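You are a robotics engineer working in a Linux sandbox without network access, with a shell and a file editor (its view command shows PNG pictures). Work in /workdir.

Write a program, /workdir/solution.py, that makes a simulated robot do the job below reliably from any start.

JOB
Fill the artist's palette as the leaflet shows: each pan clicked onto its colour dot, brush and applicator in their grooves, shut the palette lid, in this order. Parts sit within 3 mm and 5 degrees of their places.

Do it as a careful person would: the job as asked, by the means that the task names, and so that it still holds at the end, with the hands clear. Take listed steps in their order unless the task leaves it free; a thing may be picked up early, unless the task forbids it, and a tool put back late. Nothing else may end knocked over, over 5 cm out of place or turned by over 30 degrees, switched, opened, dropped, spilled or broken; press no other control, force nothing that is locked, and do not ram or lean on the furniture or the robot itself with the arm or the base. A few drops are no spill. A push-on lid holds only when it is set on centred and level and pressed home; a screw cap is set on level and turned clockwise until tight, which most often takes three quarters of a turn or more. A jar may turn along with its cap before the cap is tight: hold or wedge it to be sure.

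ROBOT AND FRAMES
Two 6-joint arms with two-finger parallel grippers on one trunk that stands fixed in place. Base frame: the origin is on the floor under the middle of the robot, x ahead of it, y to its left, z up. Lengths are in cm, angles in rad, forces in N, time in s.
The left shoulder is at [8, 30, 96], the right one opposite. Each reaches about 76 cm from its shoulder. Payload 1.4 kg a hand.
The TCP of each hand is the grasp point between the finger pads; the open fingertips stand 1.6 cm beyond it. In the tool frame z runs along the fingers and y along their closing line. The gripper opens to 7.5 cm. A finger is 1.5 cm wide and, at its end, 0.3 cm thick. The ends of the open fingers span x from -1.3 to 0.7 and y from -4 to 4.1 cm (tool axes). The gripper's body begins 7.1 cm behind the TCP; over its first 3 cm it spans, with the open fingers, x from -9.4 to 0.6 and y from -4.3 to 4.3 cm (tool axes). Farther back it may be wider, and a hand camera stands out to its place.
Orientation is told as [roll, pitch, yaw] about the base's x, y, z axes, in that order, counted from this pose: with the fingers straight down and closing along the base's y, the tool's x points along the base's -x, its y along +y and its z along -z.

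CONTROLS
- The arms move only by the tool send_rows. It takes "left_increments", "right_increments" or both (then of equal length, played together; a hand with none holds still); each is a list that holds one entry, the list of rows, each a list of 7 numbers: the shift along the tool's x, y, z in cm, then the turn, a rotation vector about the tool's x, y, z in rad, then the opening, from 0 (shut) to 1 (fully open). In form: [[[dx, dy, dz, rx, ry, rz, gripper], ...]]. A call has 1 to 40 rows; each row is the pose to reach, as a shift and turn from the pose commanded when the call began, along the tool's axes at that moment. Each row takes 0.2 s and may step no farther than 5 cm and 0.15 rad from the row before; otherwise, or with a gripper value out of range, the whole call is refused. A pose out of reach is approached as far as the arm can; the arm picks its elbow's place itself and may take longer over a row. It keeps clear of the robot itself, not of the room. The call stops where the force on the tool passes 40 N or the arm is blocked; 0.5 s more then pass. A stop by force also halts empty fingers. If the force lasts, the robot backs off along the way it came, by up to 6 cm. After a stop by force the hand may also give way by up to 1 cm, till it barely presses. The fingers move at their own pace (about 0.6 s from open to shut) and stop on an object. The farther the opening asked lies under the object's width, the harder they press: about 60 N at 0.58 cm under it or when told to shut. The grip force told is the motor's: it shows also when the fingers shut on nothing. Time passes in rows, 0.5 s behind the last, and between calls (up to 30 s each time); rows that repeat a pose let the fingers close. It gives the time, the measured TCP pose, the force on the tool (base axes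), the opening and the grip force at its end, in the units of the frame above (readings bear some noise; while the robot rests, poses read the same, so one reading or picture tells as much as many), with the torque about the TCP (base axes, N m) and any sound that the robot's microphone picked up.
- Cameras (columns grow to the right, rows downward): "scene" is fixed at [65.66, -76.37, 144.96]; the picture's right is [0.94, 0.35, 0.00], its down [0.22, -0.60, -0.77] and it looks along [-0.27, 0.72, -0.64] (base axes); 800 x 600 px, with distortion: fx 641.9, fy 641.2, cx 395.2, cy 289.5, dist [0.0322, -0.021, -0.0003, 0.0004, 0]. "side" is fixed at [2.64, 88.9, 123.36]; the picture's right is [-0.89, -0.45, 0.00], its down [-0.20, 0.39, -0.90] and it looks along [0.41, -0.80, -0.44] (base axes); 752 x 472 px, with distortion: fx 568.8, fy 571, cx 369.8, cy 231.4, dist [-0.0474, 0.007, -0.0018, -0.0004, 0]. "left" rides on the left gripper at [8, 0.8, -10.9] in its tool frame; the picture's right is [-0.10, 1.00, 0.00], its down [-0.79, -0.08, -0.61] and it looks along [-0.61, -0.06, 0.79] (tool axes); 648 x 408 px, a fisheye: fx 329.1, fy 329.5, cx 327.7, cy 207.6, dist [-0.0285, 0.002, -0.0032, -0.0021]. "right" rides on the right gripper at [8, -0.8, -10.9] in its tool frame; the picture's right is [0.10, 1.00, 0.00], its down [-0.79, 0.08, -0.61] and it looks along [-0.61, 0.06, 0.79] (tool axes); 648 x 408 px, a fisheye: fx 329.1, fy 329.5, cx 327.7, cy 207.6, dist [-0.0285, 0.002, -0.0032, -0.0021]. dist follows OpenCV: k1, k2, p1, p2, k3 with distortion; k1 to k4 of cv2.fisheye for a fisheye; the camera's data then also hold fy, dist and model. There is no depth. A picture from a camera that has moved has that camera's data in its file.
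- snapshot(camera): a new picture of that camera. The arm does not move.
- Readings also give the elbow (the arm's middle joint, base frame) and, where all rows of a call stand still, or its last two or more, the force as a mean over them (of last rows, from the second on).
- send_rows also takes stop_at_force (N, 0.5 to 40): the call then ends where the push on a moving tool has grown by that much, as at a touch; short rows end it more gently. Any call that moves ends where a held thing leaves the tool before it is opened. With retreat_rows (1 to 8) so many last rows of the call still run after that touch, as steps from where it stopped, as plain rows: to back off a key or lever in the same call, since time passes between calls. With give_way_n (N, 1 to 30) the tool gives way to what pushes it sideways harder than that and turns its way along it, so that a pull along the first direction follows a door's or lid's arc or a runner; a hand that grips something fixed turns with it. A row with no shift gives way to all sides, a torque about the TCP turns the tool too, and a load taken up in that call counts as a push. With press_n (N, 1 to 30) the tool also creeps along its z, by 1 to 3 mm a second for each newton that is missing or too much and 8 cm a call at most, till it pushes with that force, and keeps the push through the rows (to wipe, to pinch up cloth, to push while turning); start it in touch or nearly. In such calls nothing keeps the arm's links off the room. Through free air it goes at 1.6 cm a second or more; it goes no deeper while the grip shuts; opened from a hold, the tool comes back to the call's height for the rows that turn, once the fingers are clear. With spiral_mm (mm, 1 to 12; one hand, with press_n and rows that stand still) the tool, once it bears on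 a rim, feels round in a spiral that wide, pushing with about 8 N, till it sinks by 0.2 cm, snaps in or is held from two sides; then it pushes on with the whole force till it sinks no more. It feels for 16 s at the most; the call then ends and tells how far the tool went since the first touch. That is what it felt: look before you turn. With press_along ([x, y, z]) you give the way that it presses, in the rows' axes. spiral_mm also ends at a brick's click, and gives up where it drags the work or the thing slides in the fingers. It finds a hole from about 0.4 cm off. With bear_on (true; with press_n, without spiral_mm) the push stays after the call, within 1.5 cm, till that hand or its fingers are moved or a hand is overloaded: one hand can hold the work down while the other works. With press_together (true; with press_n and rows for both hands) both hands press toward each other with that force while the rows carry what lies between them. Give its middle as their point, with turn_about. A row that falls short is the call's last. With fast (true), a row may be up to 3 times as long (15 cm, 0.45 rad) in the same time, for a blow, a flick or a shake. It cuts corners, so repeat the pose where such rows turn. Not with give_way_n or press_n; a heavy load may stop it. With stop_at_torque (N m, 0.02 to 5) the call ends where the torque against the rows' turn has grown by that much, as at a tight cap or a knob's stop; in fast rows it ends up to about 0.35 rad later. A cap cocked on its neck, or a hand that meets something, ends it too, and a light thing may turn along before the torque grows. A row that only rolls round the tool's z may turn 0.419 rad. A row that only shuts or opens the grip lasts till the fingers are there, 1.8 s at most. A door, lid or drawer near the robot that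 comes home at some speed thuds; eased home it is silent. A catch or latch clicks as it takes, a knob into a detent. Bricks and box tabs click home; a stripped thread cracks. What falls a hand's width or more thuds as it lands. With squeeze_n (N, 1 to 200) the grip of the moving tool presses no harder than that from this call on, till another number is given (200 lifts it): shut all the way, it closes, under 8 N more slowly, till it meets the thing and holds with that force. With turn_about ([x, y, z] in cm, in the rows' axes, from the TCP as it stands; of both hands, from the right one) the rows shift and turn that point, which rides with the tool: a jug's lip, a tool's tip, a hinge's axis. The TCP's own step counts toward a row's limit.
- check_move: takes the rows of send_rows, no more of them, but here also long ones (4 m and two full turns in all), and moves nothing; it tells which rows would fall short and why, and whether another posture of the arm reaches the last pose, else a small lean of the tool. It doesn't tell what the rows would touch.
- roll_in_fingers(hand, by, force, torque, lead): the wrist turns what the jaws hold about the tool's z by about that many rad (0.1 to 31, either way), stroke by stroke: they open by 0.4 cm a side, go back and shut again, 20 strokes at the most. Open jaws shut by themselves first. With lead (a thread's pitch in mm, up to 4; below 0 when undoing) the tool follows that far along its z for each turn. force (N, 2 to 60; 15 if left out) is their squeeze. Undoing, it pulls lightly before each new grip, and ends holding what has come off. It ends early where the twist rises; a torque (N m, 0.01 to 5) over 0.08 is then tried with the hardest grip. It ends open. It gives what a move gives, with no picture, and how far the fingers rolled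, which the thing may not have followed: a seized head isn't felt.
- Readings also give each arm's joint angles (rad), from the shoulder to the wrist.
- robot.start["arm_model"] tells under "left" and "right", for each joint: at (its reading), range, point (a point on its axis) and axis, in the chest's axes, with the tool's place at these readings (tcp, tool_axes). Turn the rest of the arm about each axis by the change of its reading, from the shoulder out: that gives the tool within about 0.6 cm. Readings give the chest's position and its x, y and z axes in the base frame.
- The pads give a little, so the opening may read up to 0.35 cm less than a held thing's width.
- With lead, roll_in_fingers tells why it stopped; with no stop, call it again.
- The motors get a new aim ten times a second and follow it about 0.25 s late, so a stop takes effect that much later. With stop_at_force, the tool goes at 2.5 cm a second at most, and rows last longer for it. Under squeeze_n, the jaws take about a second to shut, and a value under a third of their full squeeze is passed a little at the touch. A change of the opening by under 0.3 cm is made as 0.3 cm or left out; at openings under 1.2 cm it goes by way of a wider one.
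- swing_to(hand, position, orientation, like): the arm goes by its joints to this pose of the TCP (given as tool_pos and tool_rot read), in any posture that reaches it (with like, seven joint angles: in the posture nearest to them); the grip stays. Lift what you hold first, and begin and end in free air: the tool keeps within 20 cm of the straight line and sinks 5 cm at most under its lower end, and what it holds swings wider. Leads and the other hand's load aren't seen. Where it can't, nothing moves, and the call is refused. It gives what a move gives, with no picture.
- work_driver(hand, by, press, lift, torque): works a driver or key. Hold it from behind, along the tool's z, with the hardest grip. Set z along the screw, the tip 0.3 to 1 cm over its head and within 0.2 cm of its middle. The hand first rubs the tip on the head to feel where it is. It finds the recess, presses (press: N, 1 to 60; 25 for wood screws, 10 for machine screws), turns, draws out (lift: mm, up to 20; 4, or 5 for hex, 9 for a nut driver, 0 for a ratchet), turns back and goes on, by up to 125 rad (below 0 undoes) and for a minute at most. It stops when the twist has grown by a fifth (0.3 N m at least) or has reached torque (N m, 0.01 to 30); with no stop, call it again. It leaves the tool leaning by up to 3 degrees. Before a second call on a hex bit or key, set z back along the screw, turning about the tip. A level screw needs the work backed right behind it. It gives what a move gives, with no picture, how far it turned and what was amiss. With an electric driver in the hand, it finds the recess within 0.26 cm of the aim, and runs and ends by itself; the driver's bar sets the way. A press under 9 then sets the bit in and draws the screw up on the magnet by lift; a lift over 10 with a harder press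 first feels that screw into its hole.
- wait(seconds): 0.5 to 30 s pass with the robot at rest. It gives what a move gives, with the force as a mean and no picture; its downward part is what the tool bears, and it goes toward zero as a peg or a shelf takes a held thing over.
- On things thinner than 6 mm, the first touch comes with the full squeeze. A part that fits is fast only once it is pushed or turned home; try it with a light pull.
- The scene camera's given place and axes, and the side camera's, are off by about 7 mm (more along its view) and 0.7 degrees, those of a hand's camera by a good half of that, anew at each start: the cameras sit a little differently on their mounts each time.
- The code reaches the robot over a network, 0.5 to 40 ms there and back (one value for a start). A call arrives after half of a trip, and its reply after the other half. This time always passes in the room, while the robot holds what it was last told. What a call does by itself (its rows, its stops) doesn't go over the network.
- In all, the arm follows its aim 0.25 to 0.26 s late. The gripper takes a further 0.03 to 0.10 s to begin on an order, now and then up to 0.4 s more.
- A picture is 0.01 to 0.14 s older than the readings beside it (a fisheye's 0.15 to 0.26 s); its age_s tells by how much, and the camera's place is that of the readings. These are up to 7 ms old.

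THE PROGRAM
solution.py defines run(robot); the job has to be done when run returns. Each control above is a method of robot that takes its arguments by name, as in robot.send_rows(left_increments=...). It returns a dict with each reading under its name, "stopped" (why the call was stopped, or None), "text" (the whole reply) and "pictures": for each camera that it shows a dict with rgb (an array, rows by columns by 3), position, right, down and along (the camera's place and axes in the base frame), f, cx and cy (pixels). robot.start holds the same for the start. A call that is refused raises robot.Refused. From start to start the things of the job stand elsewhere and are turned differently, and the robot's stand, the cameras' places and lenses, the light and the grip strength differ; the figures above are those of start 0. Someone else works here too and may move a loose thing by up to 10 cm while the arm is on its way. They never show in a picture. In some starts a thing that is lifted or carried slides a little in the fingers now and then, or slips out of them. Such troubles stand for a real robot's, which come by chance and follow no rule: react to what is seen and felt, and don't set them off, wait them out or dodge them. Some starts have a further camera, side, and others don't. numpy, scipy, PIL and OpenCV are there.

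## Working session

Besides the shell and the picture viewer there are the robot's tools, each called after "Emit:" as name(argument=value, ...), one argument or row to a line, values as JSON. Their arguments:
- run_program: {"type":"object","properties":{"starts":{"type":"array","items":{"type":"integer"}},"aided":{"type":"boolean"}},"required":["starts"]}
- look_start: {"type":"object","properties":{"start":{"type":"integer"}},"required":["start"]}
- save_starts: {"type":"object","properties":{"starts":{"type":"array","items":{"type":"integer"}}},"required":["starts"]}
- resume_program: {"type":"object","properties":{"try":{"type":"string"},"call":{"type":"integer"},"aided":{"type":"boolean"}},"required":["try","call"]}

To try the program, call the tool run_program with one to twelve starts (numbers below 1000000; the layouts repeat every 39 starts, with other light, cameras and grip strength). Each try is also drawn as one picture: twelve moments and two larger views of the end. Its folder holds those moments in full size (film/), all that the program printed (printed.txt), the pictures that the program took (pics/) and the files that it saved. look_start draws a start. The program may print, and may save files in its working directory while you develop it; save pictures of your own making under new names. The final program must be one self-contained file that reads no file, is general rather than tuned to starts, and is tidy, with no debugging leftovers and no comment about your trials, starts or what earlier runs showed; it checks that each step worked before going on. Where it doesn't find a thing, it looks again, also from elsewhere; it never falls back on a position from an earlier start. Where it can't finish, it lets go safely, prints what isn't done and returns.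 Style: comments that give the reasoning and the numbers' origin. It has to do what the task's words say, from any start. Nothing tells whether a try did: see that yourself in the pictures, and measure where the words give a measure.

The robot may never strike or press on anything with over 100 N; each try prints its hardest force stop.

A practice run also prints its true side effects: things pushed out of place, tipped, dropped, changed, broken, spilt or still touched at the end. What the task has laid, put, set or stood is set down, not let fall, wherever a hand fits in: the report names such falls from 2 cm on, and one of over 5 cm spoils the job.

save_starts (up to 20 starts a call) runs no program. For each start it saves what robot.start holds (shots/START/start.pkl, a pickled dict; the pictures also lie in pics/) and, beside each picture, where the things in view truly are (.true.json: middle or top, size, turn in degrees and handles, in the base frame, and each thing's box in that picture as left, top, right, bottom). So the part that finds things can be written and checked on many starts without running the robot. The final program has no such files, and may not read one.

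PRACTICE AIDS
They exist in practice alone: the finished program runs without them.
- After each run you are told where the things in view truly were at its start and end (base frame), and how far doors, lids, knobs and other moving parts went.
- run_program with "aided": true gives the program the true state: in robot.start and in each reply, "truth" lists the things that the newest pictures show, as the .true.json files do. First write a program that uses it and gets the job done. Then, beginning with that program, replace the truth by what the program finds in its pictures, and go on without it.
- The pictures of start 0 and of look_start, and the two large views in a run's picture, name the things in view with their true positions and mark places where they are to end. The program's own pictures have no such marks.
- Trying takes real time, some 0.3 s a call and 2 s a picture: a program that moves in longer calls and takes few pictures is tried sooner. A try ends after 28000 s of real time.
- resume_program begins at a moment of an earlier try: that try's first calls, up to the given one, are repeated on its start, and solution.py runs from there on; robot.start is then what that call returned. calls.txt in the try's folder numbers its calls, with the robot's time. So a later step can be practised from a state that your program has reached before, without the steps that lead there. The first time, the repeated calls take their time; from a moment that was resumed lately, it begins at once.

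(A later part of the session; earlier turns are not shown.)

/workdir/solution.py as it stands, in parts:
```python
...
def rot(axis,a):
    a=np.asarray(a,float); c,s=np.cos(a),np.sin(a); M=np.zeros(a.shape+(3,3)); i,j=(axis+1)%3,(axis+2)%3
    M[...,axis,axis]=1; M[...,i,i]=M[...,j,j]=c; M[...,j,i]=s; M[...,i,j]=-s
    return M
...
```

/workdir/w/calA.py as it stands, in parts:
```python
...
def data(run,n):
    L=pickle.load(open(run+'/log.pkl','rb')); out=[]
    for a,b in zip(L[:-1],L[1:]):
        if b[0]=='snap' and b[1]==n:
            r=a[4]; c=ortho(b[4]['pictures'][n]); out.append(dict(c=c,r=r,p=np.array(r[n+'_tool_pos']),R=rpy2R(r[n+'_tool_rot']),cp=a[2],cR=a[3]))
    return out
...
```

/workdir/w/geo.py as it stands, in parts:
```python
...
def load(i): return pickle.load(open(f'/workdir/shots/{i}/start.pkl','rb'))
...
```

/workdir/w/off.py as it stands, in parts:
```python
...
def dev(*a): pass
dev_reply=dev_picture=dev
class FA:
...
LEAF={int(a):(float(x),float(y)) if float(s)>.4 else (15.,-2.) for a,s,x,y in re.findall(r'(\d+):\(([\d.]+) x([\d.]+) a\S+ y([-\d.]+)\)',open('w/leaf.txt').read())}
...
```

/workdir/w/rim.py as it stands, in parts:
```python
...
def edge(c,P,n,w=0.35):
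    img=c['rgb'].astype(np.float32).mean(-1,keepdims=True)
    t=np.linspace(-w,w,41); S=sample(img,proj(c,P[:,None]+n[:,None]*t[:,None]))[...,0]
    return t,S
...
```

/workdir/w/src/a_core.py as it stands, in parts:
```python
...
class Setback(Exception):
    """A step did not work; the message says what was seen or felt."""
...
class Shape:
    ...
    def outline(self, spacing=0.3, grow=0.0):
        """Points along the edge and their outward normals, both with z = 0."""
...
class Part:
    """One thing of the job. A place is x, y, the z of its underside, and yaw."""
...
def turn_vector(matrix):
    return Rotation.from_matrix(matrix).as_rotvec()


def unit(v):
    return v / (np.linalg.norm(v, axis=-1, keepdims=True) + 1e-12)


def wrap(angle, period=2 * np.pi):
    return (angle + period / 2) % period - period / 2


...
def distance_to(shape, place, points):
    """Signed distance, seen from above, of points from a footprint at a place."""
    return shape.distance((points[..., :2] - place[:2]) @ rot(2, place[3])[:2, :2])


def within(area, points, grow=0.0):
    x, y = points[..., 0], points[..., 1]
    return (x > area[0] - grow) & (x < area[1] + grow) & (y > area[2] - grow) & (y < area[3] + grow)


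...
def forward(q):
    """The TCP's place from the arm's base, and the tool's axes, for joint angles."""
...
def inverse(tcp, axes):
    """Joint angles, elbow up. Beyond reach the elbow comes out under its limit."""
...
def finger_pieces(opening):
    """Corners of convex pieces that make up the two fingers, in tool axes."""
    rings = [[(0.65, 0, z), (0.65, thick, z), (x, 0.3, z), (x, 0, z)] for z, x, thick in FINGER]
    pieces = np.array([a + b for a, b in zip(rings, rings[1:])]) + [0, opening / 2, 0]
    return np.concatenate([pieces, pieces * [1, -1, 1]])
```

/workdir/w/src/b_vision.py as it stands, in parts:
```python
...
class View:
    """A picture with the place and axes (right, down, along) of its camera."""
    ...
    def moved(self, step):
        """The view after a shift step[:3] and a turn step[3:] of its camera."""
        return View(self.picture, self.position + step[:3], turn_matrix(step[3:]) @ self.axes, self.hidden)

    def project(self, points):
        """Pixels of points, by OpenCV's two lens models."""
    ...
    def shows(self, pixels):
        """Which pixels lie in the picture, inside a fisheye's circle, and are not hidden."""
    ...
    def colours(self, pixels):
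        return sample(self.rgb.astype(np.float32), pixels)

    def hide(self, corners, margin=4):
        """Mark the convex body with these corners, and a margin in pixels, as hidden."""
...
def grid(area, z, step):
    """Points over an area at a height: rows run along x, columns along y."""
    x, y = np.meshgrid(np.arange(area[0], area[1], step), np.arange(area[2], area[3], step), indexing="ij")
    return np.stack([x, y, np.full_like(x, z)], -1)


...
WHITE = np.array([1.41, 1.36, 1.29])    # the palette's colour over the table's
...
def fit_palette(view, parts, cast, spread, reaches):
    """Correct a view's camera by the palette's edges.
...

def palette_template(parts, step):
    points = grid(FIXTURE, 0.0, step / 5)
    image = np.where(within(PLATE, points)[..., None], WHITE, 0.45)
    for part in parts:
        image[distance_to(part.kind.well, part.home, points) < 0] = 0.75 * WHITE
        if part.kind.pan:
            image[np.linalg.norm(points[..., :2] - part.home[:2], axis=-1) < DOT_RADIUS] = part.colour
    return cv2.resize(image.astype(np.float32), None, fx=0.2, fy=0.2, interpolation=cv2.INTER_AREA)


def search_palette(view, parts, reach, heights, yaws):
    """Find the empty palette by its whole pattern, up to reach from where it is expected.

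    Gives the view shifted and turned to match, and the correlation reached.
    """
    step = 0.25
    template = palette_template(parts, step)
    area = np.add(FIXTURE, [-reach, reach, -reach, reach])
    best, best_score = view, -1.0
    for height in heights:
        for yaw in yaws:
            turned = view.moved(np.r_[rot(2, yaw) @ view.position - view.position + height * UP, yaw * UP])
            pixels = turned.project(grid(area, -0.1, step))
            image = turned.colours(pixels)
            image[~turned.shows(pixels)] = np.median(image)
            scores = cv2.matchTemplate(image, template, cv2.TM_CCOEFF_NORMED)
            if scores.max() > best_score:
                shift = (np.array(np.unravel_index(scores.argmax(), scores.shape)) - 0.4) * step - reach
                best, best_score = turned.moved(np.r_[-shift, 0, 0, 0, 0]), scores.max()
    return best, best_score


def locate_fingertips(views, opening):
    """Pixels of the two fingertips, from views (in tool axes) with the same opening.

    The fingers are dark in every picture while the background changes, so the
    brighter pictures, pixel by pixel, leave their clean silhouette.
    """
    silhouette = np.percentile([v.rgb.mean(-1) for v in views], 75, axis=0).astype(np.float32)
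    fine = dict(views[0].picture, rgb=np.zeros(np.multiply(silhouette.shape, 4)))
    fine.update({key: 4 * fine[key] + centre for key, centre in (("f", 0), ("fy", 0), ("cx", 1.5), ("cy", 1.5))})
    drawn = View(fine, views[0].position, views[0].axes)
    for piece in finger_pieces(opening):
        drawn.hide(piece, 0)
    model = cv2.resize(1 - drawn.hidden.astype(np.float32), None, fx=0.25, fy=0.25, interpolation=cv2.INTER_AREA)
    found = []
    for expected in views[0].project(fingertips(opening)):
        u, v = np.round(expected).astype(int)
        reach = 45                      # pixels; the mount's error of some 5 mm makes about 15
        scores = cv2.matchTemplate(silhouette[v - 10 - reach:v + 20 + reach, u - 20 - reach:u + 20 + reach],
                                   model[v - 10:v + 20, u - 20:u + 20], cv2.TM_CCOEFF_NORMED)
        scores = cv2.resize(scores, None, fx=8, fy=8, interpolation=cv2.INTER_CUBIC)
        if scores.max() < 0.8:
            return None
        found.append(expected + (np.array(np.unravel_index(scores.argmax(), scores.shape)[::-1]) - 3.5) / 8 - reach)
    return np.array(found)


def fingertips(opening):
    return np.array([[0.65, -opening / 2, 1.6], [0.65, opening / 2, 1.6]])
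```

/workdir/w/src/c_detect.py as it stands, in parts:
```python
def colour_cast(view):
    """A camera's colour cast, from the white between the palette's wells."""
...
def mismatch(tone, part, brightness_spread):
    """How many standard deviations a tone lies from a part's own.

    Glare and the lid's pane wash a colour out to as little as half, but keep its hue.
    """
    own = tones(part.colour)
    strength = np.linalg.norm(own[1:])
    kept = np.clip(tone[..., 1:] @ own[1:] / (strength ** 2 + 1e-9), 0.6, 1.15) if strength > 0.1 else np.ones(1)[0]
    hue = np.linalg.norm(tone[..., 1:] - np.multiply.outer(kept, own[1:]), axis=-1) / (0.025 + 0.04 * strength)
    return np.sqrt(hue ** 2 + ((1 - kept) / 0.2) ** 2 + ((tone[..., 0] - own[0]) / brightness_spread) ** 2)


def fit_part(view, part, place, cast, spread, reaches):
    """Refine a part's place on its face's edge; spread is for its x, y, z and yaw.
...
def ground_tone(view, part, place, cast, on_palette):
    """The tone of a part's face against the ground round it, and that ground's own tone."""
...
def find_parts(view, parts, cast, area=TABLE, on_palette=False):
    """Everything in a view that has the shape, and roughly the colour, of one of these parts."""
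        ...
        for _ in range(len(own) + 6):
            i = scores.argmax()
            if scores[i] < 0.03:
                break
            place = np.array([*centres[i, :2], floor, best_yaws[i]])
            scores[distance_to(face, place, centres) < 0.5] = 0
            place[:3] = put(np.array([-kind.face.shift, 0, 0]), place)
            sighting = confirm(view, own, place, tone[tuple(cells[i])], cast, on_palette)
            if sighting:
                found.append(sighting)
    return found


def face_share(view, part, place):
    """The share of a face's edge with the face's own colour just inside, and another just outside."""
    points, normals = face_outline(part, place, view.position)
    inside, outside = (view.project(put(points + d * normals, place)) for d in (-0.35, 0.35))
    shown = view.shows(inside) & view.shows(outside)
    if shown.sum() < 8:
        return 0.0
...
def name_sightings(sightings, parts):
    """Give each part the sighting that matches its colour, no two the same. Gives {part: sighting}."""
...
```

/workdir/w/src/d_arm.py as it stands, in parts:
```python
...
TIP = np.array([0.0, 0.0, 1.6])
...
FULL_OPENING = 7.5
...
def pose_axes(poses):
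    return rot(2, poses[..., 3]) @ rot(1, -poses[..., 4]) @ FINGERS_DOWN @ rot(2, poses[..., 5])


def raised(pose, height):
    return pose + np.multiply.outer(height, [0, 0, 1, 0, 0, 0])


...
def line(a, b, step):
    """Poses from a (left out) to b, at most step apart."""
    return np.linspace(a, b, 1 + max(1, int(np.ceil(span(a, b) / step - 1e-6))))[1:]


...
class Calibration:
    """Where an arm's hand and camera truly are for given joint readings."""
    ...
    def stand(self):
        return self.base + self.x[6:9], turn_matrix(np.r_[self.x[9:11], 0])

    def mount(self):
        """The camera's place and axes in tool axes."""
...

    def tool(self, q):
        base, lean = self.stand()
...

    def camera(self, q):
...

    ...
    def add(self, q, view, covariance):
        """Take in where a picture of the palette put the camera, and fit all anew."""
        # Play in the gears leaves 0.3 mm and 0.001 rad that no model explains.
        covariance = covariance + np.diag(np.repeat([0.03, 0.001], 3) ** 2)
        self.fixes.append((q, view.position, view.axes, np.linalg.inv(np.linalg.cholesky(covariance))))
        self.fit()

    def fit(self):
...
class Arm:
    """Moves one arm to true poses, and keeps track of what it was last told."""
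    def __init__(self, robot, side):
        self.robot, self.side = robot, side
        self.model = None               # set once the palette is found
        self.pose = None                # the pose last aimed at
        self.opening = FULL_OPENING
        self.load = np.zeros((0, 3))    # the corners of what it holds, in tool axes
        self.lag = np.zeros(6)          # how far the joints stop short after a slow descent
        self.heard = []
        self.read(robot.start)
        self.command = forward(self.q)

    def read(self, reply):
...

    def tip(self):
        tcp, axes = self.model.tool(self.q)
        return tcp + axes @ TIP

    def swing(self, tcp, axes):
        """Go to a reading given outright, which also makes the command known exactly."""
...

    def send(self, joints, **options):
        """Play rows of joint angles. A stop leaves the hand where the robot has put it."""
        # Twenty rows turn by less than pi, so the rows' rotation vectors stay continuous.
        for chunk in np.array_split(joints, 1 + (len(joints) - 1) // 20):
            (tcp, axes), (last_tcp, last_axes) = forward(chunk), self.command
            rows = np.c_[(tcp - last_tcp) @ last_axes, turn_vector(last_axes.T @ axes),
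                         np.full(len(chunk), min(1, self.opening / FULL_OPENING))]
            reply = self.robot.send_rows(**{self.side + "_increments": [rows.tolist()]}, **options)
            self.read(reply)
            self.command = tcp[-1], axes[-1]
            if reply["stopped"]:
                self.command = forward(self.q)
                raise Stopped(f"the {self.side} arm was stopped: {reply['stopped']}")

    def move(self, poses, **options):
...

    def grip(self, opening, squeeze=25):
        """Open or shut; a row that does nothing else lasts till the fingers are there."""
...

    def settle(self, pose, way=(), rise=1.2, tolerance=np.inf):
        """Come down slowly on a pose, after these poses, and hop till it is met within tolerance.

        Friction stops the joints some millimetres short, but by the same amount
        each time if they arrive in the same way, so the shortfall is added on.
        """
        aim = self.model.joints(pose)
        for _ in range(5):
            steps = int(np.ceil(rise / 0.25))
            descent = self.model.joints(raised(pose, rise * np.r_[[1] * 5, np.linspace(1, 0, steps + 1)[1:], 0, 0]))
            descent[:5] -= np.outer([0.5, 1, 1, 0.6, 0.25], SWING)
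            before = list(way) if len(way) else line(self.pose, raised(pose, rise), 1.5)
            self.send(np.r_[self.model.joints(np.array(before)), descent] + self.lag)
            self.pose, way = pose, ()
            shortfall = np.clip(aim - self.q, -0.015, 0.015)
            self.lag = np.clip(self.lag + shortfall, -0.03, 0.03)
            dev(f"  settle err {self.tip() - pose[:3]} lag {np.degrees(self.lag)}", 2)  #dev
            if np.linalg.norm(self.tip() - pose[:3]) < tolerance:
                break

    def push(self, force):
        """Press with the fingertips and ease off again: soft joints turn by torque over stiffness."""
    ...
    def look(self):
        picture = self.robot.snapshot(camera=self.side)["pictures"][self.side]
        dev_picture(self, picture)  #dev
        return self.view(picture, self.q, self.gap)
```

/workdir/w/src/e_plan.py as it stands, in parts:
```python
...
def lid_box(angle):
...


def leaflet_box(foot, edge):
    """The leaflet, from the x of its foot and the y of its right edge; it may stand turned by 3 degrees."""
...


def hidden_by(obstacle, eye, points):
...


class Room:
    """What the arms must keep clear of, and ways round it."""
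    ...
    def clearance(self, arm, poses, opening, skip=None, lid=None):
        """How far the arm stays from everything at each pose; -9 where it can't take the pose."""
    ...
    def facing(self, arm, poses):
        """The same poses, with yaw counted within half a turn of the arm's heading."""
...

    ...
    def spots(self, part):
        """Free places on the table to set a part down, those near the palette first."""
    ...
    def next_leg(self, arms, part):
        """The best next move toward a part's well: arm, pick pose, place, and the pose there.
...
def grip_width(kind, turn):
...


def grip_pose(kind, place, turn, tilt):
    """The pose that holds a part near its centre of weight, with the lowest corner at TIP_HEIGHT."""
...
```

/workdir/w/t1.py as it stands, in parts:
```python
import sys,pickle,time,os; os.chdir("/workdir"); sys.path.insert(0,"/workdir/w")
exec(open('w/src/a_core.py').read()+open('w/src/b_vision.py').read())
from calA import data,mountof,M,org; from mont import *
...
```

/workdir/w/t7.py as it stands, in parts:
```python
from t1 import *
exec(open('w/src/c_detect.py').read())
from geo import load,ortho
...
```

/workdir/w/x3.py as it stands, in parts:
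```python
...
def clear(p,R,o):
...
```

```bash
cd /workdir; python - <<'E'
s=open('w/src/d_arm.py').read()
s=s.replace('''        # Twenty rows turn by less than pi, so the rows' rotation vectors stay continuous.
''','''        path = np.concatenate([inverse(*self.command)[None], joints])
        tcp, axes = forward(path)
        # Split what is longer than a row may be: 5 cm and 0.15 rad, less a reserve.
        sizes = np.maximum(np.linalg.norm(np.diff(tcp, axis=0), axis=1) / 4,
                           np.linalg.norm(turn_vector(axes[:-1].transpose(0, 2, 1) @ axes[1:]), axis=1) / 0.125)
        joints = np.concatenate([np.linspace(a, b, 2 + int(size))[1:] for a, b, size in zip(path, path[1:], sizes)])
        # Twenty rows turn by less than pi, so the rows' rotation vectors stay continuous.
''')
s=s.replace('''    def tip(self):
        tcp, axes = self.model.tool(self.q)
        return tcp + axes @ TIP
''','''    def actual(self):
        """The pose last aimed at, with the position and yaw that the joints have truly reached."""
        tcp, axes = self.model.tool(self.q)
        turned = turn_vector(axes @ pose_axes(self.pose).T)[2]
        return np.r_[tcp + axes @ TIP, self.pose[3] + turned, self.pose[4:]]
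''')
s=s.replace('''            dev(f"  settle err {self.tip() - pose[:3]} lag {np.degrees(self.lag)}", 2)  #dev
            if np.linalg.norm(self.tip() - pose[:3]) < tolerance:
''','''            dev(f"  settle err {(self.actual() - pose)[:4] * [1, 1, 1, 57.3]} lag {np.degrees(self.lag)}", 2)  #dev
            if np.linalg.norm((self.actual() - pose)[:4] * [1, 1, 0.6, lever]) < tolerance:
''').replace("rise=1.2, tolerance=np.inf):","rise=1.2, tolerance=np.inf, lever=0.0):")
s=s.replace('''        each time if they arrive in the same way, so the shortfall is added on.
''','''        each time if they arrive in the same way, so the shortfall is added on.
        An error in yaw counts as it shows at this lever from the fingertips.
''')
s=s.replace('''        self.heard = []
''','''        self.heard = []
        self.cast = np.ones(3)          # its camera's colour cast
''')
open('w/src/d_arm.py','w').write(s)

s=open('w/src/b_vision.py').read()
s=s.replace('''def palette_template(parts, step):
    points = grid(FIXTURE, 0.0, step / 5)
    image = np.where(within(PLATE, points)[..., None], WHITE, 0.45)
    for part in parts:
        image[distance_to(part.kind.well, part.home, points) < 0] = 0.75 * WHITE
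        if part.kind.pan:
''','''def palette_template(parts, step, filled=False):
    points = grid(FIXTURE, 0.0, step / 5)
    image = np.where(within(PLATE, points)[..., None], WHITE, 0.45)
    for part in parts:
        image[distance_to(part.kind.well, part.home, points) < 0] = 0.75 * WHITE
        if part.done or filled:
            image[distance_to(part.kind.face, part.home, points) < 0] = part.colour
        elif part.kind.pan:
''').replace("Find the empty palette by","Find the palette by")
s=s.replace('''def locate_fingertips''','''def locate_leaflet(views, parts):
    """The x of the leaflet's foot and the y of its right edge, or None.

    Its last panel shows the filled palette at 0.37 of its size, with the pink well
    5.8 cm up the board and 9.4 cm from the edge. Only at the board's true distance
    do all views put that drawing in the same place.
    """
    scale, step, reach = 0.37, 0.5, 36
    template = palette_template(parts, step, filled=True)[4:-4, 5:-5]
    drawing = grid(np.add(FIXTURE, [0, 0, -reach, reach]), 0, step) * scale + [5.8, 6, 0]
    board = drawing[..., ::-1] @ rot(1, LEAFLET_LEAN).T
    found = []
    for foot in np.arange(11, 19, 0.3):
        pixels = [view.project(board + [foot, 0, TABLE_Z]) for view in views]
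        shown = np.array([view.shows(p) for view, p in zip(views, pixels)], np.float32)[..., None]
        images = np.array([view.colours(p) for view, p in zip(views, pixels)])
        images -= [cv2.GaussianBlur(image, (0, 0), 8) for image in images]
        scores = cv2.matchTemplate((images * shown).sum(0) / (shown.sum(0) + 0.5), template, cv2.TM_CCOEFF_NORMED)
        column = np.unravel_index(scores.argmax(), scores.shape)[1]
        found.append((scores.max(), foot, 6 - 9.4 + scale * ((column - 4.6) * step - reach)))
    dev(f"leaflet {np.array(max(found))}")  #dev
    return max(found)[1:] if max(found)[0] > 0.4 else None


def locate_fingertips''')
open('w/src/b_vision.py','w').write(s)

s=open('w/src/c_detect.py').read()
s=s.replace('''            if sighting:
                found.append(sighting)
    return found
''','''            if sighting:
                found.append(sighting)

    def is_side(sighting):
        """Seen from low down, a pan's grey side looks like a dark pan in front of it."""
        ray = sighting.place[:3] + sighting.kind.height * UP - view.position
        lower = view.position + ray * (1 - 0.6 / ray[2])
        return any(distance_to(other.kind.body, other.place, lower) < 0.2 for other in found if other is not sighting)

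    return [sighting for sighting in found if not is_side(sighting)]
''')
s=s.replace('''    kept = np.clip(tone[..., 1:] @ own[1:] / (strength ** 2 + 1e-9), 0.6, 1.15) if strength > 0.1 else np.ones(1)[0]
    hue = np.linalg.norm(tone[..., 1:] - np.multiply.outer(kept, own[1:]), axis=-1) / (0.025 + 0.04 * strength)
''','''    kept = np.clip(1 + (tone - own)[..., 1:] @ own[1:] / (strength ** 2 + 0.01), 0.6, 1.15)
    hue = np.linalg.norm(tone[..., 1:] - kept[..., None] * own[1:], axis=-1) / (0.025 + 0.04 * strength)
''').replace("wash a colour out to as little as half, but","wash a colour out by a third or so, but")
open('w/src/c_detect.py','w').write(s)
E
cat > w/src/f_job.py <<'E'
# --------------------------------------------------------------------- the job

# The palette may stand anywhere on the table before the robot; this is the middle of the search.
SEARCH_MIDDLE, SEARCH_REACH = np.array([45.0, 15.0, 75.4]), 22
CALIBRATION_VIEWS = 10
HOVER = 0.3         # of a held part's underside over the palette while it is lined up


class Job:
    def __init__(self, robot):
        self.robot = robot
        self.parts = [Part(*entry) for entry in LEAFLET]
        self.arms = [Arm(robot, side) for side in BASES]
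        self.room = None
        self.working = None             # the arm that is out of its parking place
        self.shut = False

    # ---- getting ready

    def prepare(self):
        for arm in self.arms:
            tcp, axes = arm.command
            arm.send(inverse(np.r_[tcp[:2], 7.0], axes)[None])      # as high as the hands start, over everything
            arm.swing(*self.parking(arm))
        origin = self.find_palette()
        dev(f"origin {origin}")  #dev
        self.room = Room(origin, self.parts)
        for arm in self.arms:
            arm.model = Calibration(arm.side, origin)
            arm.pose = self.parking_pose(arm)
        views = [view for arm in self.arms for view in self.calibrate(arm)]
        leaflet = locate_leaflet([view for _, view in views], self.parts)
        if leaflet:
            self.room.leaflet = leaflet_box(*leaflet)
        self.search(self.parts, views)

    @staticmethod
    def parking(arm):
        """High up and turned outward, clear of the other arm and of the scene camera's view."""
        heading = rot(2, 0.85 if arm.side == "left" else -0.85)
        return heading @ [24.0, 0, 4.0], heading @ FINGERS_DOWN

    def parking_pose(self, arm):
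        tcp, axes = self.parking(arm)
        return np.r_[arm.model.base + tcp + axes @ TIP, np.arctan2(tcp[1], tcp[0]), 0, 0]

    def use(self, arm):
        """Park the arm that was at work, if it is not this one."""
        if self.working not in (None, arm):
            self.working.move(self.room.way(self.working, self.parking_pose(self.working)))
        self.working = arm

    def find_palette(self):
        """The palette's origin in the base frame, to a centimetre or two."""
        def pictures():
            fixed = [name for name in ("scene", "side") if name in self.robot.start["pictures"]]
            for name in fixed:
                yield self.robot.start["pictures"][name]
                yield self.robot.snapshot(camera=name)["pictures"][name]
            for arm, inward in zip(self.arms, (-1, 1)):
                for heading in (0.3, 0.8):
                    arm.swing(rot(2, inward * heading) @ [20, 0, 6.0], rot(2, inward * heading) @ FINGERS_DOWN)
                    picture = self.robot.snapshot(camera=arm.side)["pictures"][arm.side]
                    arm.swing(*self.parking(arm))
                    yield picture

        for picture in pictures():
            axes = Rotation.from_matrix(np.stack([picture[k] for k in ("right", "down", "along")], 1)).as_matrix()
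            view = View(picture, picture["position"] - SEARCH_MIDDLE, axes)
            view, score = search_palette(view, self.parts, SEARCH_REACH, [0], [0])
            dev(f"palette score {score:.2f}")  #dev
            if score > 0.55:
                return picture["position"] - view.position
        raise Setback("no camera shows the palette")

    def lookouts(self, arm, targets, margin):
        """Random free poses, and how sharply the hand's camera would show the targets from each."""
        radius, heading, z, turn, tilt = self.room.random.uniform(
            [18, -1.5, 4, -1.6, -0.35], [60, 1.5, 20, 1.6, 0.7], (4000, 5)).T
        base = arm.model.stand()[0]
        poses = np.stack([base[0] + radius * np.cos(heading), base[1] + radius * np.sin(heading), z,
                          heading + turn, tilt, 0 * z], -1)
        poses = poses[within(TABLE, poses, 3)]
        poses = poses[self.room.clearance(arm, poses, FULL_OPENING) > margin]
        blank = arm.view(self.robot.start["pictures"][arm.side], arm.q, FULL_OPENING)
        views = (View(blank.picture, *arm.model.camera(q), blank.hidden) for q in arm.model.joints(poses))
        return poses, np.array([self.sharpness(view, targets) for view in views])

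    def sharpness(self, view, points):
        """Pixels per cm with which a view shows points; the lid's frame and pane halve their worth."""
        shown = view.shows(view.project(points)) & (unit(view.position - points)[:, 2] > 0.4)
        shown &= ~hidden_by(self.room.leaflet, view.position, points)
        return shown * sharpness(view, points) / (1 + hidden_by(lid_box(self.room.lid), view.position, points))

    def look_from(self, arm, pose, margin=0.9):
        self.use(arm)
        arm.opening = FULL_OPENING
        arm.settle(pose, self.room.way(arm, raised(pose, 1.2), margin))
        return arm.look()

    def sight_palette(self, arm, view, spread=(0.15, 0.003), reaches=(4, 3, 2, 2)):
        """The view as the palette's edges correct it, and its fix; a wider search if they aren't in place."""
        fixed, step, covariance, share = fit_palette(view, self.parts, arm.cast, np.array(spread), reaches)
        if share < 0.65:
            dev(f"  share {share:.2f}, searching")  #dev
            found, _ = search_palette(view, self.parts, 5, (-1.5, 0, 1.5), np.radians([-6, -3, 0, 3, 6]))
            found = fit_palette(found, self.parts, arm.cast, np.array([1, 0.06]), (10, 8, 5, 3, 2))[0]
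            fixed, step, covariance, share = fit_palette(found, self.parts, arm.cast, np.array([1, 0.06]), (3, 2, 2))
            view = found
        dev(f"  palette share {share:.2f}", 2)  #dev
        return (fixed, (view.moved(step), covariance)) if share >= 0.65 else (None, None)

    def calibrate(self, arm):
        """Look at the palette in very different postures. Gives the views, for the search for parts."""
        wells = np.array([part.home[:3] for part in self.parts])
        poses, sharp = self.lookouts(arm, wells, 2.5)
        worth = np.minimum(sharp, 9).mean(1)
        poses = poses[worth > 0.6 * np.sort(worth)[-20]]
        postures = arm.model.joints(poses) * [2, 1.5, 1.5, 1, 1, 0.6]
        novelty = np.full(len(poses), 9.0)
        taken = []
        while len(arm.model.fixes) < CALIBRATION_VIEWS:
            if len(taken) >= 2.5 * CALIBRATION_VIEWS:
                raise Setback(f"the {arm.side} camera does not show the palette clearly")
            # The first moves may be off by 4 cm, so they keep that far from everything.
            margin = max(1.5, 5.0 - 1.2 * len(arm.model.fixes))
            room = self.room.clearance(arm, poses, FULL_OPENING)
            best = np.argmax(np.where(room > margin, novelty, 0) + 0.01 * room - 0.3 * np.abs(poses[:, 4]) * (not taken))
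            novelty = np.minimum(novelty, np.linalg.norm(postures - postures[best], axis=1))
            view = self.look_from(arm, poses[best], margin)
            taken.append((view.picture, arm.q, arm.gap))
            _, fix = self.sight_palette(arm, view, (0.5, 0.03), (8, 5, 3, 2, 2))
            if fix:
                dev(f"  cal {arm.side} {poses[best]} off {fix[0].position - view.position} {np.degrees(turn_vector(fix[0].axes @ view.axes.T))}")  #dev
                arm.model.add(arm.q, *fix)
        tips = locate_fingertips([View(picture, *arm.model.mount()) for picture, _, _ in taken], FULL_OPENING)
        if tips is None:
            raise Setback(f"the {arm.side} camera does not show the fingertips")
        arm.model.tips = taken[0][0], tips
        arm.model.fit()
        dev_model(arm)  #dev
        views = [arm.view(*shot) for shot in taken]
        arm.cast = np.median([colour_cast(view) for view in views], 0)
        return [(arm, view) for view in views]

    # ---- finding parts

    def sightings(self, arm, view, wanted, area=TABLE, on_palette=False):
        """What a view shows of these parts, leaving out the leaflet's drawings and what is already placed."""
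        found = find_parts(view, wanted, arm.cast, area)
        if on_palette:
            found += find_parts(view, wanted, arm.cast, area, on_palette=True)
        return [s for s in found if not hidden_by(self.room.leaflet, view.position, s.place[:3] + UP)
                and all(distance_to(p.kind.body, p.home, s.place) > 0 for p in self.parts if p.done)]

    def search(self, wanted, views=(), near=None):
        """Find these parts: in the given views, then from wherever most of the unseen table shows."""
        cells = grid(np.add(TABLE, [2, -9, 2, -2]), TABLE_Z + 1, 3.0).reshape(-1, 3)
        unseen = np.ones(len(cells))
        if near is not None:
            unseen = 0.05 + np.exp(-np.sum((cells - near[:3]) ** 2, 1) / (2 * 7.0 ** 2))
        loose = [part for part in self.parts if not part.done]
        views, found, options = list(views), [], None

        def chance(sharp):
            return np.clip((sharp - 2.5) / 5, 0, 0.8)

        for _ in range(14):
            for arm, view in views:
                found += self.sightings(arm, view, loose, on_palette=near is not None)
                unseen *= 1 - chance(self.sharpness(view, cells))
            named = name_sightings(found, loose)
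            for part, sighting in named.items():
                if part in wanted or sighting.quality > 4:
                    part.place = sighting.place
            missing = [part for part in wanted if part not in named or named[part].quality < 3.5]
            dev(f"search: missing {[p.name for p in missing]} unseen {unseen.sum():.0f}")  #dev
            if not missing:
                break
            options = options or {arm: self.lookouts(arm, cells, 1.5) for arm in self.arms}
            gains = {arm: chance(sharp) @ unseen * (1.2 if arm is self.working else 1)
                     for arm, (_, sharp) in options.items()}
            arm = max(gains, key=lambda a: gains[a].max())
            views = [(arm, self.look_from(arm, options[arm][0][gains[arm].argmax()]))]
        dev_parts(self)  #dev

    def spot(self, arm, part):
        """Look for a part under the hand. Gives how far it lies from where it was thought to be."""
        view = arm.look()
        loose = [other for other in self.parts if not other.done]
        x, y = part.place[:2]
        found = self.sightings(arm, view, loose, (x - 12, x + 12, y - 12, y + 12), within(FIXTURE, part.place, 12))
        named = name_sightings(found, loose)
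        before, part.place = part.place, None
        for other, sighting in named.items():
            if other is part or sighting.quality > 6:
                other.place = sighting.place
        if part.place is None:
            # The fingers may hide too much of it for a search, but not for a check of its outline.
            place, _ = fit_part(view, part, before, arm.cast, (0.4, 0.4, 0.03, 0.08), (10, 6, 3, 2))
            tone, _ = ground_tone(view, part, place, arm.cast, within(FIXTURE, place))
            dev(f"  spot fallback share {face_share(view, part, place):.2f} tone {tone}")  #dev
            if face_share(view, part, place) < 0.45 or tone is None or mismatch(tone, part, 0.15) > 4:
                self.search([part], [(arm, view)], before)
                return np.inf
            part.place = place
        period = 2 * np.pi if part.kind is BRUSH else np.pi
        part.place[3] = before[3] + (0 if part.kind.body.round else wrap(part.place[3] - before[3], period))
        dev(f"  spot {part.name} {part.place} moved {part.place - before} {dev_truth(part, part.place)}")  #dev
        return np.linalg.norm((part.place - before) * [1, 1, 0, 5])

    # ---- moving parts

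    def fill(self, part):
        """Bring one part into its well, starting over from where it lies after each setback."""
        for attempt in range(14):
            try:
                if part.place is None:
                    self.search([part], near=part.home)
                if part.place is None:
                    raise Setback(f"the {part.name} is nowhere to be seen")
                leg = self.room.next_leg(self.arms, part)
                if leg is None:
                    raise Setback(f"the {part.name} is out of reach")
                self.carry(part, *leg)
            except Setback as setback:
                print(f"{part.name}: {setback}")
                dev(f"SETBACK {part.name}: {setback}")  #dev
                self.recover()
            if part.done:
                return
        raise Setback(f"the {part.name} could not be placed")

    def recover(self):
        """Let go of whatever is held, low over what lies under it, and lift the hand clear."""
        arm = self.working
        arm.pose = arm.actual()
        arm.load = np.zeros((0, 3))
        arm.grip(min(FULL_OPENING, arm.gap + 1))
        arm.move(line(arm.pose, raised(arm.pose, max(0.5, TRAVEL_Z + 1 - arm.pose[2])), 1))
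        arm.swing(*arm.command)

    def carry(self, part, arm, pick, place, drop):
        """Take a part with the pose pick and set it down at a place with the pose drop."""
        kind, turn = part.kind, pick[3] - part.place[3]
        width = float(grip_width(kind, turn))
        dev(f"{part.name}: {arm.side} pick {pick} to {place} drop {drop} t={arm.clock:.0f}")  #dev
        self.use(arm)
        arm.opening = width + 1.6
        above = raised(pick, TRAVEL_Z - pick[2])
        arm.settle(raised(above, -1.2), self.room.way(arm, above))
        if self.spot(arm, part) > 1.0:
            return
        pick = self.room.facing(arm, grip_pose(kind, part.place, turn, pick[4]))
        arm.settle(pick, rise=1.6, tolerance=0.1, lever=2)
        arm.grip(0)
        self.check_grip(arm, width)
        # The pads centre the part and square it to their faces; along them it stays where it lay.
        miss = (arm.actual() - pick)[:3] @ rot(2, pick[3]) * [1, 0, 1]
        dev(f"  gripped gap {arm.gap} miss {miss}")  #dev
        corners = put(kind.body.outline(1.5)[0], part.place)
        arm.load = (corners - pick[:3]) @ pose_axes(pick) + TIP
        taken_from, part.place = part.place, None
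        drop = drop + np.r_[rot(2, drop[3]) @ miss, 0, 0, 0]
        try:
            arm.move(line(pick, raised(pick, TRAVEL_Z + 0.4 - pick[2]), 0.8))
            way = self.room.way(arm, raised(drop, TRAVEL_Z - drop[2]))
            if place is part.home:
                self.insert(arm, part, drop, way, width)
            else:
                arm.settle(raised(drop, 0.4), way, rise=TRAVEL_Z - drop[2] - 0.4)
                self.check_grip(arm, width)
                arm.move(line(arm.pose, raised(drop, -0.15), 0.2))
                self.release(arm, width + 1.6)
                part.place = place.copy()
        finally:
            if part.place is None:
                part.place = np.r_[arm.actual()[:2], taken_from[2:]]

    def check_grip(self, arm, width):
        # The pads give by up to 0.35 cm.
        if not width - 0.45 < arm.gap < width + 0.25:
            raise Setback(f"the fingers are {arm.gap:.1f} cm apart, not {width:.1f}")

    def release(self, arm, opening):
        arm.grip(opening)
        arm.load = np.zeros((0, 3))
        arm.move(line(arm.pose, raised(arm.pose, TRAVEL_Z + 0.5 - arm.pose[2]), 0.6))

    def insert(self, arm, part, seat, way, width):
        """Line a held part up with its well in pictures that show both, then lower it in."""
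        kind, lever = part.kind, part.kind.body.length / 2 * (not part.kind.body.round)
        lift = WELL_DEPTH + HOVER
        pose = raised(seat, lift)
        # The part's middle and yaw, from the fingertips and in the hand's level axes.
        held = np.r_[(part.home[:3] - seat[:3]) @ rot(2, seat[3]), part.home[3] - seat[3]]
        arm.settle(pose, way, rise=TRAVEL_Z - pose[2], tolerance=0.3)
        for attempt in range(5):
            self.check_grip(arm, width)
            now = arm.actual()
            expected = np.r_[now[:3] + rot(2, now[3]) @ held[:3], now[3] + held[3]]
            view = arm.look()
            place, _ = fit_part(view, part, expected, arm.cast, (0.3, 0.3, 0.06, 0.03), (10, 6, 3, 2, 2))
            share = face_share(view, part, place)
            held = np.r_[(place[:3] - now[:3]) @ rot(2, now[3]), place[3] - now[3]]
            view.hide(np.concatenate([put(kind.body.outline(0.8)[0], place, z) for z in (0, kind.height)]))
            fixed, fix = self.sight_palette(arm, view)
            if fixed is None or share < 0.4:
                raise Setback("the picture does not show the held part and its well")
            turn = fixed.axes @ view.axes.T
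            seen = np.r_[fixed.position + turn @ (place[:3] - view.position), place[3] + turn_vector(turn)[2]]
            error = (part.home + [0, 0, lift, 0] - seen) * [1, 1, 1, lever > 0]
            dev(f"  align {attempt} err {error * [1, 1, 1, 57.3]} share {share:.2f} inhand {np.r_[(place - expected)[:3] @ rot(2, now[3]), 57.3 * (place - expected)[3]]} model {seen - place} {dev_truth(part, seen)}")  #dev
            dev_held(arm, part, expected, place, seen)  #dev
            if np.linalg.norm(error * [1, 1, 0, lever]) < 0.06:
                break
            pose = np.r_[place[:3] + error[:3] + rot(2, error[3]) @ (now[:3] - place[:3]), now[3] + error[3], now[4:]]
            arm.settle(pose, tolerance=0.045, lever=lever)
        drop = lift - error[2]
        arm.move([*line(arm.pose, raised(arm.pose, -drop - 0.1), 0.2), raised(arm.pose, -drop - 0.1)])
        dev(f"  lowered by {(arm.actual() - now)[:3]} of {drop:.2f} heard {arm.heard[-1]} F {arm.force}")  #dev
        self.release(arm, width + 0.9)
        part.place = part.home + [0, 0, 0.1, 0]
        self.press_home(arm, part, seat)

    def press_home(self, arm, part, seat):
        """See that a part lies in its well, then press it down with the shut fingertips."""
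        kind = part.kind
        view = arm.look()
        rims = View(view.picture, view.position, view.axes, view.hidden.copy())
        rims.hide(np.concatenate([put(kind.body.outline(0.8, 0.3)[0], part.home, z) for z in (0.5, kind.height + 0.3)]))
        fixed, _ = self.sight_palette(arm, rims)
        if fixed is None:
            raise Setback("the picture does not show the palette")
        fixed.hidden = view.hidden
        part.place, _ = fit_part(fixed, part, part.place, arm.cast, (0.3, 0.3, 0.02, 0.03), (8, 5, 3, 2))
        error = (part.place - part.home) * [1, 1, 0, kind.body.length / 2 * (not kind.body.round)]
        dev(f"  released: err {error} share {face_share(fixed, part, part.place):.2f} {dev_truth(part, part.place)}")  #dev
        if np.linalg.norm(error) > 0.3:
            raise Setback(f"it lies {np.linalg.norm(error):.1f} cm off its well")
        arm.opening = 0
        arm.settle(raised(seat, kind.height - TIP_HEIGHT + 0.4), rise=1.2)
        arm.move(line(arm.pose, raised(arm.pose, -0.45), 0.2))
        before = arm.actual()  #dev
        for force in (16, 23, 30):
            arm.heard = []
            arm.push(-force * UP)
            dev(f"  push {force} heard {arm.heard} at {before[:3] - part.home[:3]} moved {(arm.actual() - before)[:3]}")  #dev
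            if not kind.pan or "snap" in "".join(arm.heard):
                part.done, part.place = True, part.home
                break
        arm.move(line(arm.pose, raised(arm.pose, TRAVEL_Z + 0.5 - arm.pose[2]), 0.8))
        if not part.done:
            raise Setback("it did not click")


E
cat > w/src/z_run.py <<'E'
def run(robot):
    job = Job(robot)
    try:
        job.prepare()
        for part in job.parts:
            job.fill(part)
    except Setback as setback:
        print("Stopped:", setback)
    finally:  #dev
        dev_save(job)  #dev
    job.use(None)
E
cat > w/devlib.py <<'E'
import pickle, time, traceback
np.set_printoptions(linewidth=200, suppress=True, precision=2)
DEV = dict(log=[], truth={}, n=0, held=[], t0=time.time(), origin=None)
def dev(text, level=1):
    print(('~' if level > 1 else '') + text, file=open('dev.txt', 'a'))
def dev_reply(arm, reply):
    arm.clock = reply['clock']; arm.force = reply[arm.side + '_contact_force']
    if reply.get('heard') and 'snap' not in str(reply['heard']): dev(f"HEARD {reply['heard']} t={arm.clock}")
    if reply.get('stopped'): dev(f"STOP {reply['text'][:400]}")
def dev_picture(arm, picture):
    DEV['log'].append(dict(side=arm.side, q=arm.q, gap=arm.gap, x=arm.model.x.copy(), base=arm.model.base, pose=arm.pose, t=arm.clock,
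                           picture=dict(picture, rgb=cv2.imencode('.png', picture['rgb'])[1])))
    dev(f"  picture {len(DEV['log']) - 1} t={arm.clock:.0f} real={time.time() - DEV['t0']:.0f}", 2)
class DevRobot:
    def __init__(s, r): s.r = r; s.start = r.start; s.note(r.start)
    def note(s, rep):
        for t in rep.get('truth') or []: DEV['truth'][t['name']] = t
        return rep
    def __getattr__(s, k): return lambda **kw: s.note(getattr(s.r, k)(**kw))
def dev_name(p): return {'brush': 'palette brush', 'applicator': 'shadow applicator'}.get(p.name, p.name.replace(' pan', ' eye shadow pan').replace('blusher', 'blusher pan'))
def dev_truth(part, place):
    t = DEV['truth'].get(dev_name(part))
    if t is None or DEV['origin'] is None: return ''
    e = place[:3] + DEV['origin'] + part.kind.height / 2 * UP - t['centre']
    a = '' if part.kind.body.round else f" a{np.degrees(wrap(place[3] - np.radians(t['yaw']), np.pi)):.1f}"
    return f"[vs truth {e}{a} tilt {t.get('tilt')}]"
def dev_model(arm):
    m = arm.model; x = m.x
    DEV['origin'] = np.r_[np.round(((BASES[arm.side] - m.base)[:2] - [3.25, 4.75]) / 5) * 5 + [3.25, 4.75], 75.4]
    q, p, a, w = (np.array(v) for v in zip(*m.fixes)); pc, ac = m.camera(q); e = p - pc; r = turn_vector(a @ ac.transpose(0, 2, 1))
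    tip = e + np.cross(r, m.tool(q)[0] - pc)
    dev(f"model {arm.side} off {np.degrees(x[:6])} base {m.stand()[0] + DEV['origin'] - BASES[arm.side]} lean {np.degrees(x[9:11])} mount {x[11:14]} {np.degrees(x[14:17])} sag {np.degrees(x[17:] + m.USUAL_SAG)}\n   resid tip {tip.std(0)} rot {np.degrees(r.std(0))} tips {(View(m.tips[0], *m.mount()).project(fingertips(7.5)) - m.tips[1]).ravel()}")
def dev_parts(job):
    dev('parts: ' + '; '.join(f"{p.name} {None if p.place is None else p.place[:2].round(1)}" for p in job.parts if not p.done), 2)
    dev('parts off: ' + '; '.join(f"{p.name} {dev_truth(p, p.place)}" for p in job.parts if not p.done and p.place is not None and dev_name(p) in DEV['truth']
        and np.linalg.norm(p.place[:2] + DEV['origin'][:2] - DEV['truth'][dev_name(p)]['centre'][:2]) > .35))
def dev_held(arm, part, expected, place, seen):
    DEV['held'].append(dict(k=len(DEV['log']) - 1, name=part.name, expected=expected, place=place, seen=seen, cast=arm.cast, truth=DEV['truth'].get(dev_name(part))))
def dev_state(job):
    return dict(parts=[(p.place, p.done) for p in job.parts], leaflet=job.room and job.room.leaflet, lid=job.room and job.room.lid,
                arms={a.side: dict(cast=a.cast, x=a.model and a.model.x, base=a.model and a.model.base, fixes=a.model and a.model.fixes) for a in job.arms})
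def dev_save(job):
    dev(f"END t={max(a.clock for a in job.arms):.0f} real={time.time() - DEV['t0']:.0f} done {sum(p.done for p in job.parts)} pictures {len(DEV['log'])}")
    pickle.dump(dict(DEV, state=dev_state(job)), open('dev.pkl', 'wb'))
E
cat > w/build.py <<'E'
"""build.py dev [extra.py] | final"""
import sys,glob,re
src=''.join(open(f).read().rstrip('\n')+'\n\n\n' for f in sorted(glob.glob('/workdir/w/src/[a-z]_*.py'))).rstrip('\n')+'\n'
if sys.argv[1]=='dev':
    src+='\n\n'+open('/workdir/w/devlib.py').read()+''.join('\n'+open(f).read() for f in sys.argv[2:])+'\n_run = run\ndef run(robot): _run(DevRobot(robot))\n'
else:
    src=''.join(l for l in src.splitlines(True) if not l.rstrip().endswith('#dev'))
    assert 'dev' not in re.sub(r'deviation','',src)
compile(src,'solution.py','exec'); open('/workdir/solution.py','w').write(src); print(len(src.splitlines()),'lines')
E
cat > w/e1.py <<'E'
def run(robot):
    job = Job(robot)
    try:
        job.prepare()
        for arm in job.arms[::-1]:
            job.use(arm); arm.opening=0
            b=arm.model.stand()[0]; n=0
            for spot in np.random.default_rng(1).permutation(job.room.spots(job.parts[0])+[np.array([x,y,TABLE_Z,0]) for x,y in ((0,-45),(10,-38),(5,30),(-10,35),(18,-48))]):
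                r=np.linalg.norm(spot[:2]-b[:2]); h=np.arctan2(*(spot[:2]-b[:2])[::-1]); tilt=np.clip((r-46)/26,0,1)
                pose=np.r_[spot[:2],TABLE_Z+.65*np.sin(tilt),h,tilt,0]
                if job.room.clearance(arm,raised(pose,np.array([.3,3.])),0).min()<0 or n>=4: continue
                n+=1
                arm.settle(raised(pose,.7),job.room.way(arm,raised(pose,4)),tolerance=.08); zs=[]
                for dz in (.3,0,-.3,-.6,-1.,-1.5):
                    arm.move([raised(pose,dz)]*2); zs.append(arm.actual()[2]-pose[2])
                dev(f'touch {arm.side} {spot[:2]} r {r:.0f} tilt {np.degrees(tilt):.0f} z {np.array(zs)}')
                arm.move(line(arm.pose,raised(pose,4),1))
        for part in job.parts[:3]+job.parts[12:13]:
            job.fill(part)
    except Exception:
        dev(traceback.format_exc())
    dev_save(job)
E
sed -i 's/^dev_reply=dev_picture=dev/dev_reply=dev_picture=dev_model=dev_parts=dev_held=dev_truth=dev/' w/off.py
python w/build.py dev w/e1.py; cat > w/t11.py <<'E'
from off import *
from calA import data
R=pickle.load(open('w/t1.pkl','rb'))
dev=print
for st in (0,9,22):
    Vs=[]
    for n in BASES:
        Ds=data(f'runs/005_start{st}',n)
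        for r in R[st,n][0][::2]:
            if r['share']>.78:
                v=View(Ds[r['k']]['c'],*r['view']); t=View(v.picture,*Calibration(n,0).mount()); [t.hide(pc,12) for pc in [*finger_pieces(Ds[r['k']]['r'][n+'_opening']),RAIL]]; v.hidden=t.hidden; Vs.append(v)
    t0=time.time(); print(len(Vs),locate_leaflet(Vs,[Part(*a) for a in LEAFLET]),LEAF[st],time.time()-t0)
E
python w/t11.py
```

```text
1587 lines
24 (np.float64(15.20000000000001), np.float64(-0.9209999999999994)) (15.0, -1.2) 0.8257536888122559
25 (np.float64(14.90000000000001), np.float64(-2.5859999999999994)) (14.5, -3.0) 0.8937349319458008
24 (np.float64(15.50000000000001), np.float64(-2.5859999999999994)) (15.0, -3.0) 0.8735706806182861
```

Emit:
run_program(
  starts=[9],
  aided=true,
)

```text
start 9: the program ran to its end; ended at 369 s after 200 calls; force stops 0; side effects: none; picture: runs/011_start9/film.png
truly, at the start (base frame, cm): palette brush middle [44.2, 41.5, 74.6], turned -87.0 degrees; shadow applicator middle [43.8, 29.0, 74.5], turned 8.0 degrees; cream eye shadow pan middle [26.3, 24.7, 74.5], turned -86.0 degrees; beige eye shadow pan middle [47.5, -16.6, 74.5], turned -114.0 degrees; orange eye shadow pan middle [20.3, 17.2, 74.5], turned -58.0 degrees; brown eye shadow pan middle [47.7, -25.8, 74.5], turned 41.0 degrees; pink eye shadow pan middle [35.4, -15.0, 74.5], turned 91.0 degrees; red eye shadow pan middle [34.4, 24.0, 74.5], turned 73.0 degrees; purple eye shadow pan middle [54.3, -17.0, 74.5], turned -99.0 degrees; black eye shadow pan middle [37.7, 34.7, 74.5], turned 146.0 degrees; yellow eye shadow pan middle [52.7, -31.9, 74.5], turned -19.0 degrees; green eye shadow pan middle [29.5, 29.8, 74.5], turned 16.0 degrees; teal eye shadow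 pan middle [46.5, -34.7, 74.5], turned -127.0 degrees; blue eye shadow pan middle [21.6, 41.1, 74.5], turned -132.0 degrees; pink blusher pan middle [24.9, -23.6, 74.5], turned 34.0 degrees; orange blusher pan middle [28.9, -30.6, 74.5], turned 114.0 degrees
truly, at the end (base frame, cm): palette brush middle [44.2, 41.5, 74.6], turned -87.0 degrees; shadow applicator middle [43.8, 29.0, 74.5], turned 8.0 degrees; cream eye shadow pan middle [42.5, 14.8, 75.6], turned -116.0 degrees; beige eye shadow pan middle [47.5, -16.6, 74.5], turned -114.0 degrees; orange eye shadow pan middle [20.3, 17.2, 74.5], turned -58.0 degrees; brown eye shadow pan middle [47.7, -25.8, 74.5], turned 41.0 degrees; pink eye shadow pan middle [35.4, -15.0, 74.5], turned 91.0 degrees; red eye shadow pan middle [34.4, 24.0, 74.5], turned 73.0 degrees; purple eye shadow pan middle [54.3, -17.0, 74.5], turned -99.0 degrees; black eye shadow pan middle [37.7, 34.7, 74.5], turned 146.0 degrees; yellow eye shadow pan middle [52.7, -31.9, 74.5], turned -19.0 degrees; green eye shadow pan middle [29.5, 29.8, 74.5], turned 16.0 degrees; teal eye shadow pan middle [46.5, -34.7, 74.5], turned -127.0 degrees; blue eye shadow pan middle [21.6, 41.1, 74.5], turned -132.0 degrees; pink blusher pan middle [24.9, -23.6, 74.5], turned 34.0 degrees; orange blusher pan middle [28.9, -30.6, 74.5], turned 114.0 degrees
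cream pan: the picture does not show the held part and its well
cream pan: the cream pan is out of reach
cream pan: the cream pan is out of reach
cream pan: the cream pan is out of reach
cream pan: the cream pan is out of reach
cream pan: the cream pan is out of reach
cream pan: the cream pan is out of reach
cream pan: the cream pan is out of reach
cream pan: the cream pan is out of reach
cream pan: the cream pan is out of reach
cream pan: the cream pan is out of reach
cream pan: the cream pan is out of reach
cream pan: the cream pan is out of reach
cream pan: the cream pan is out of reach
```

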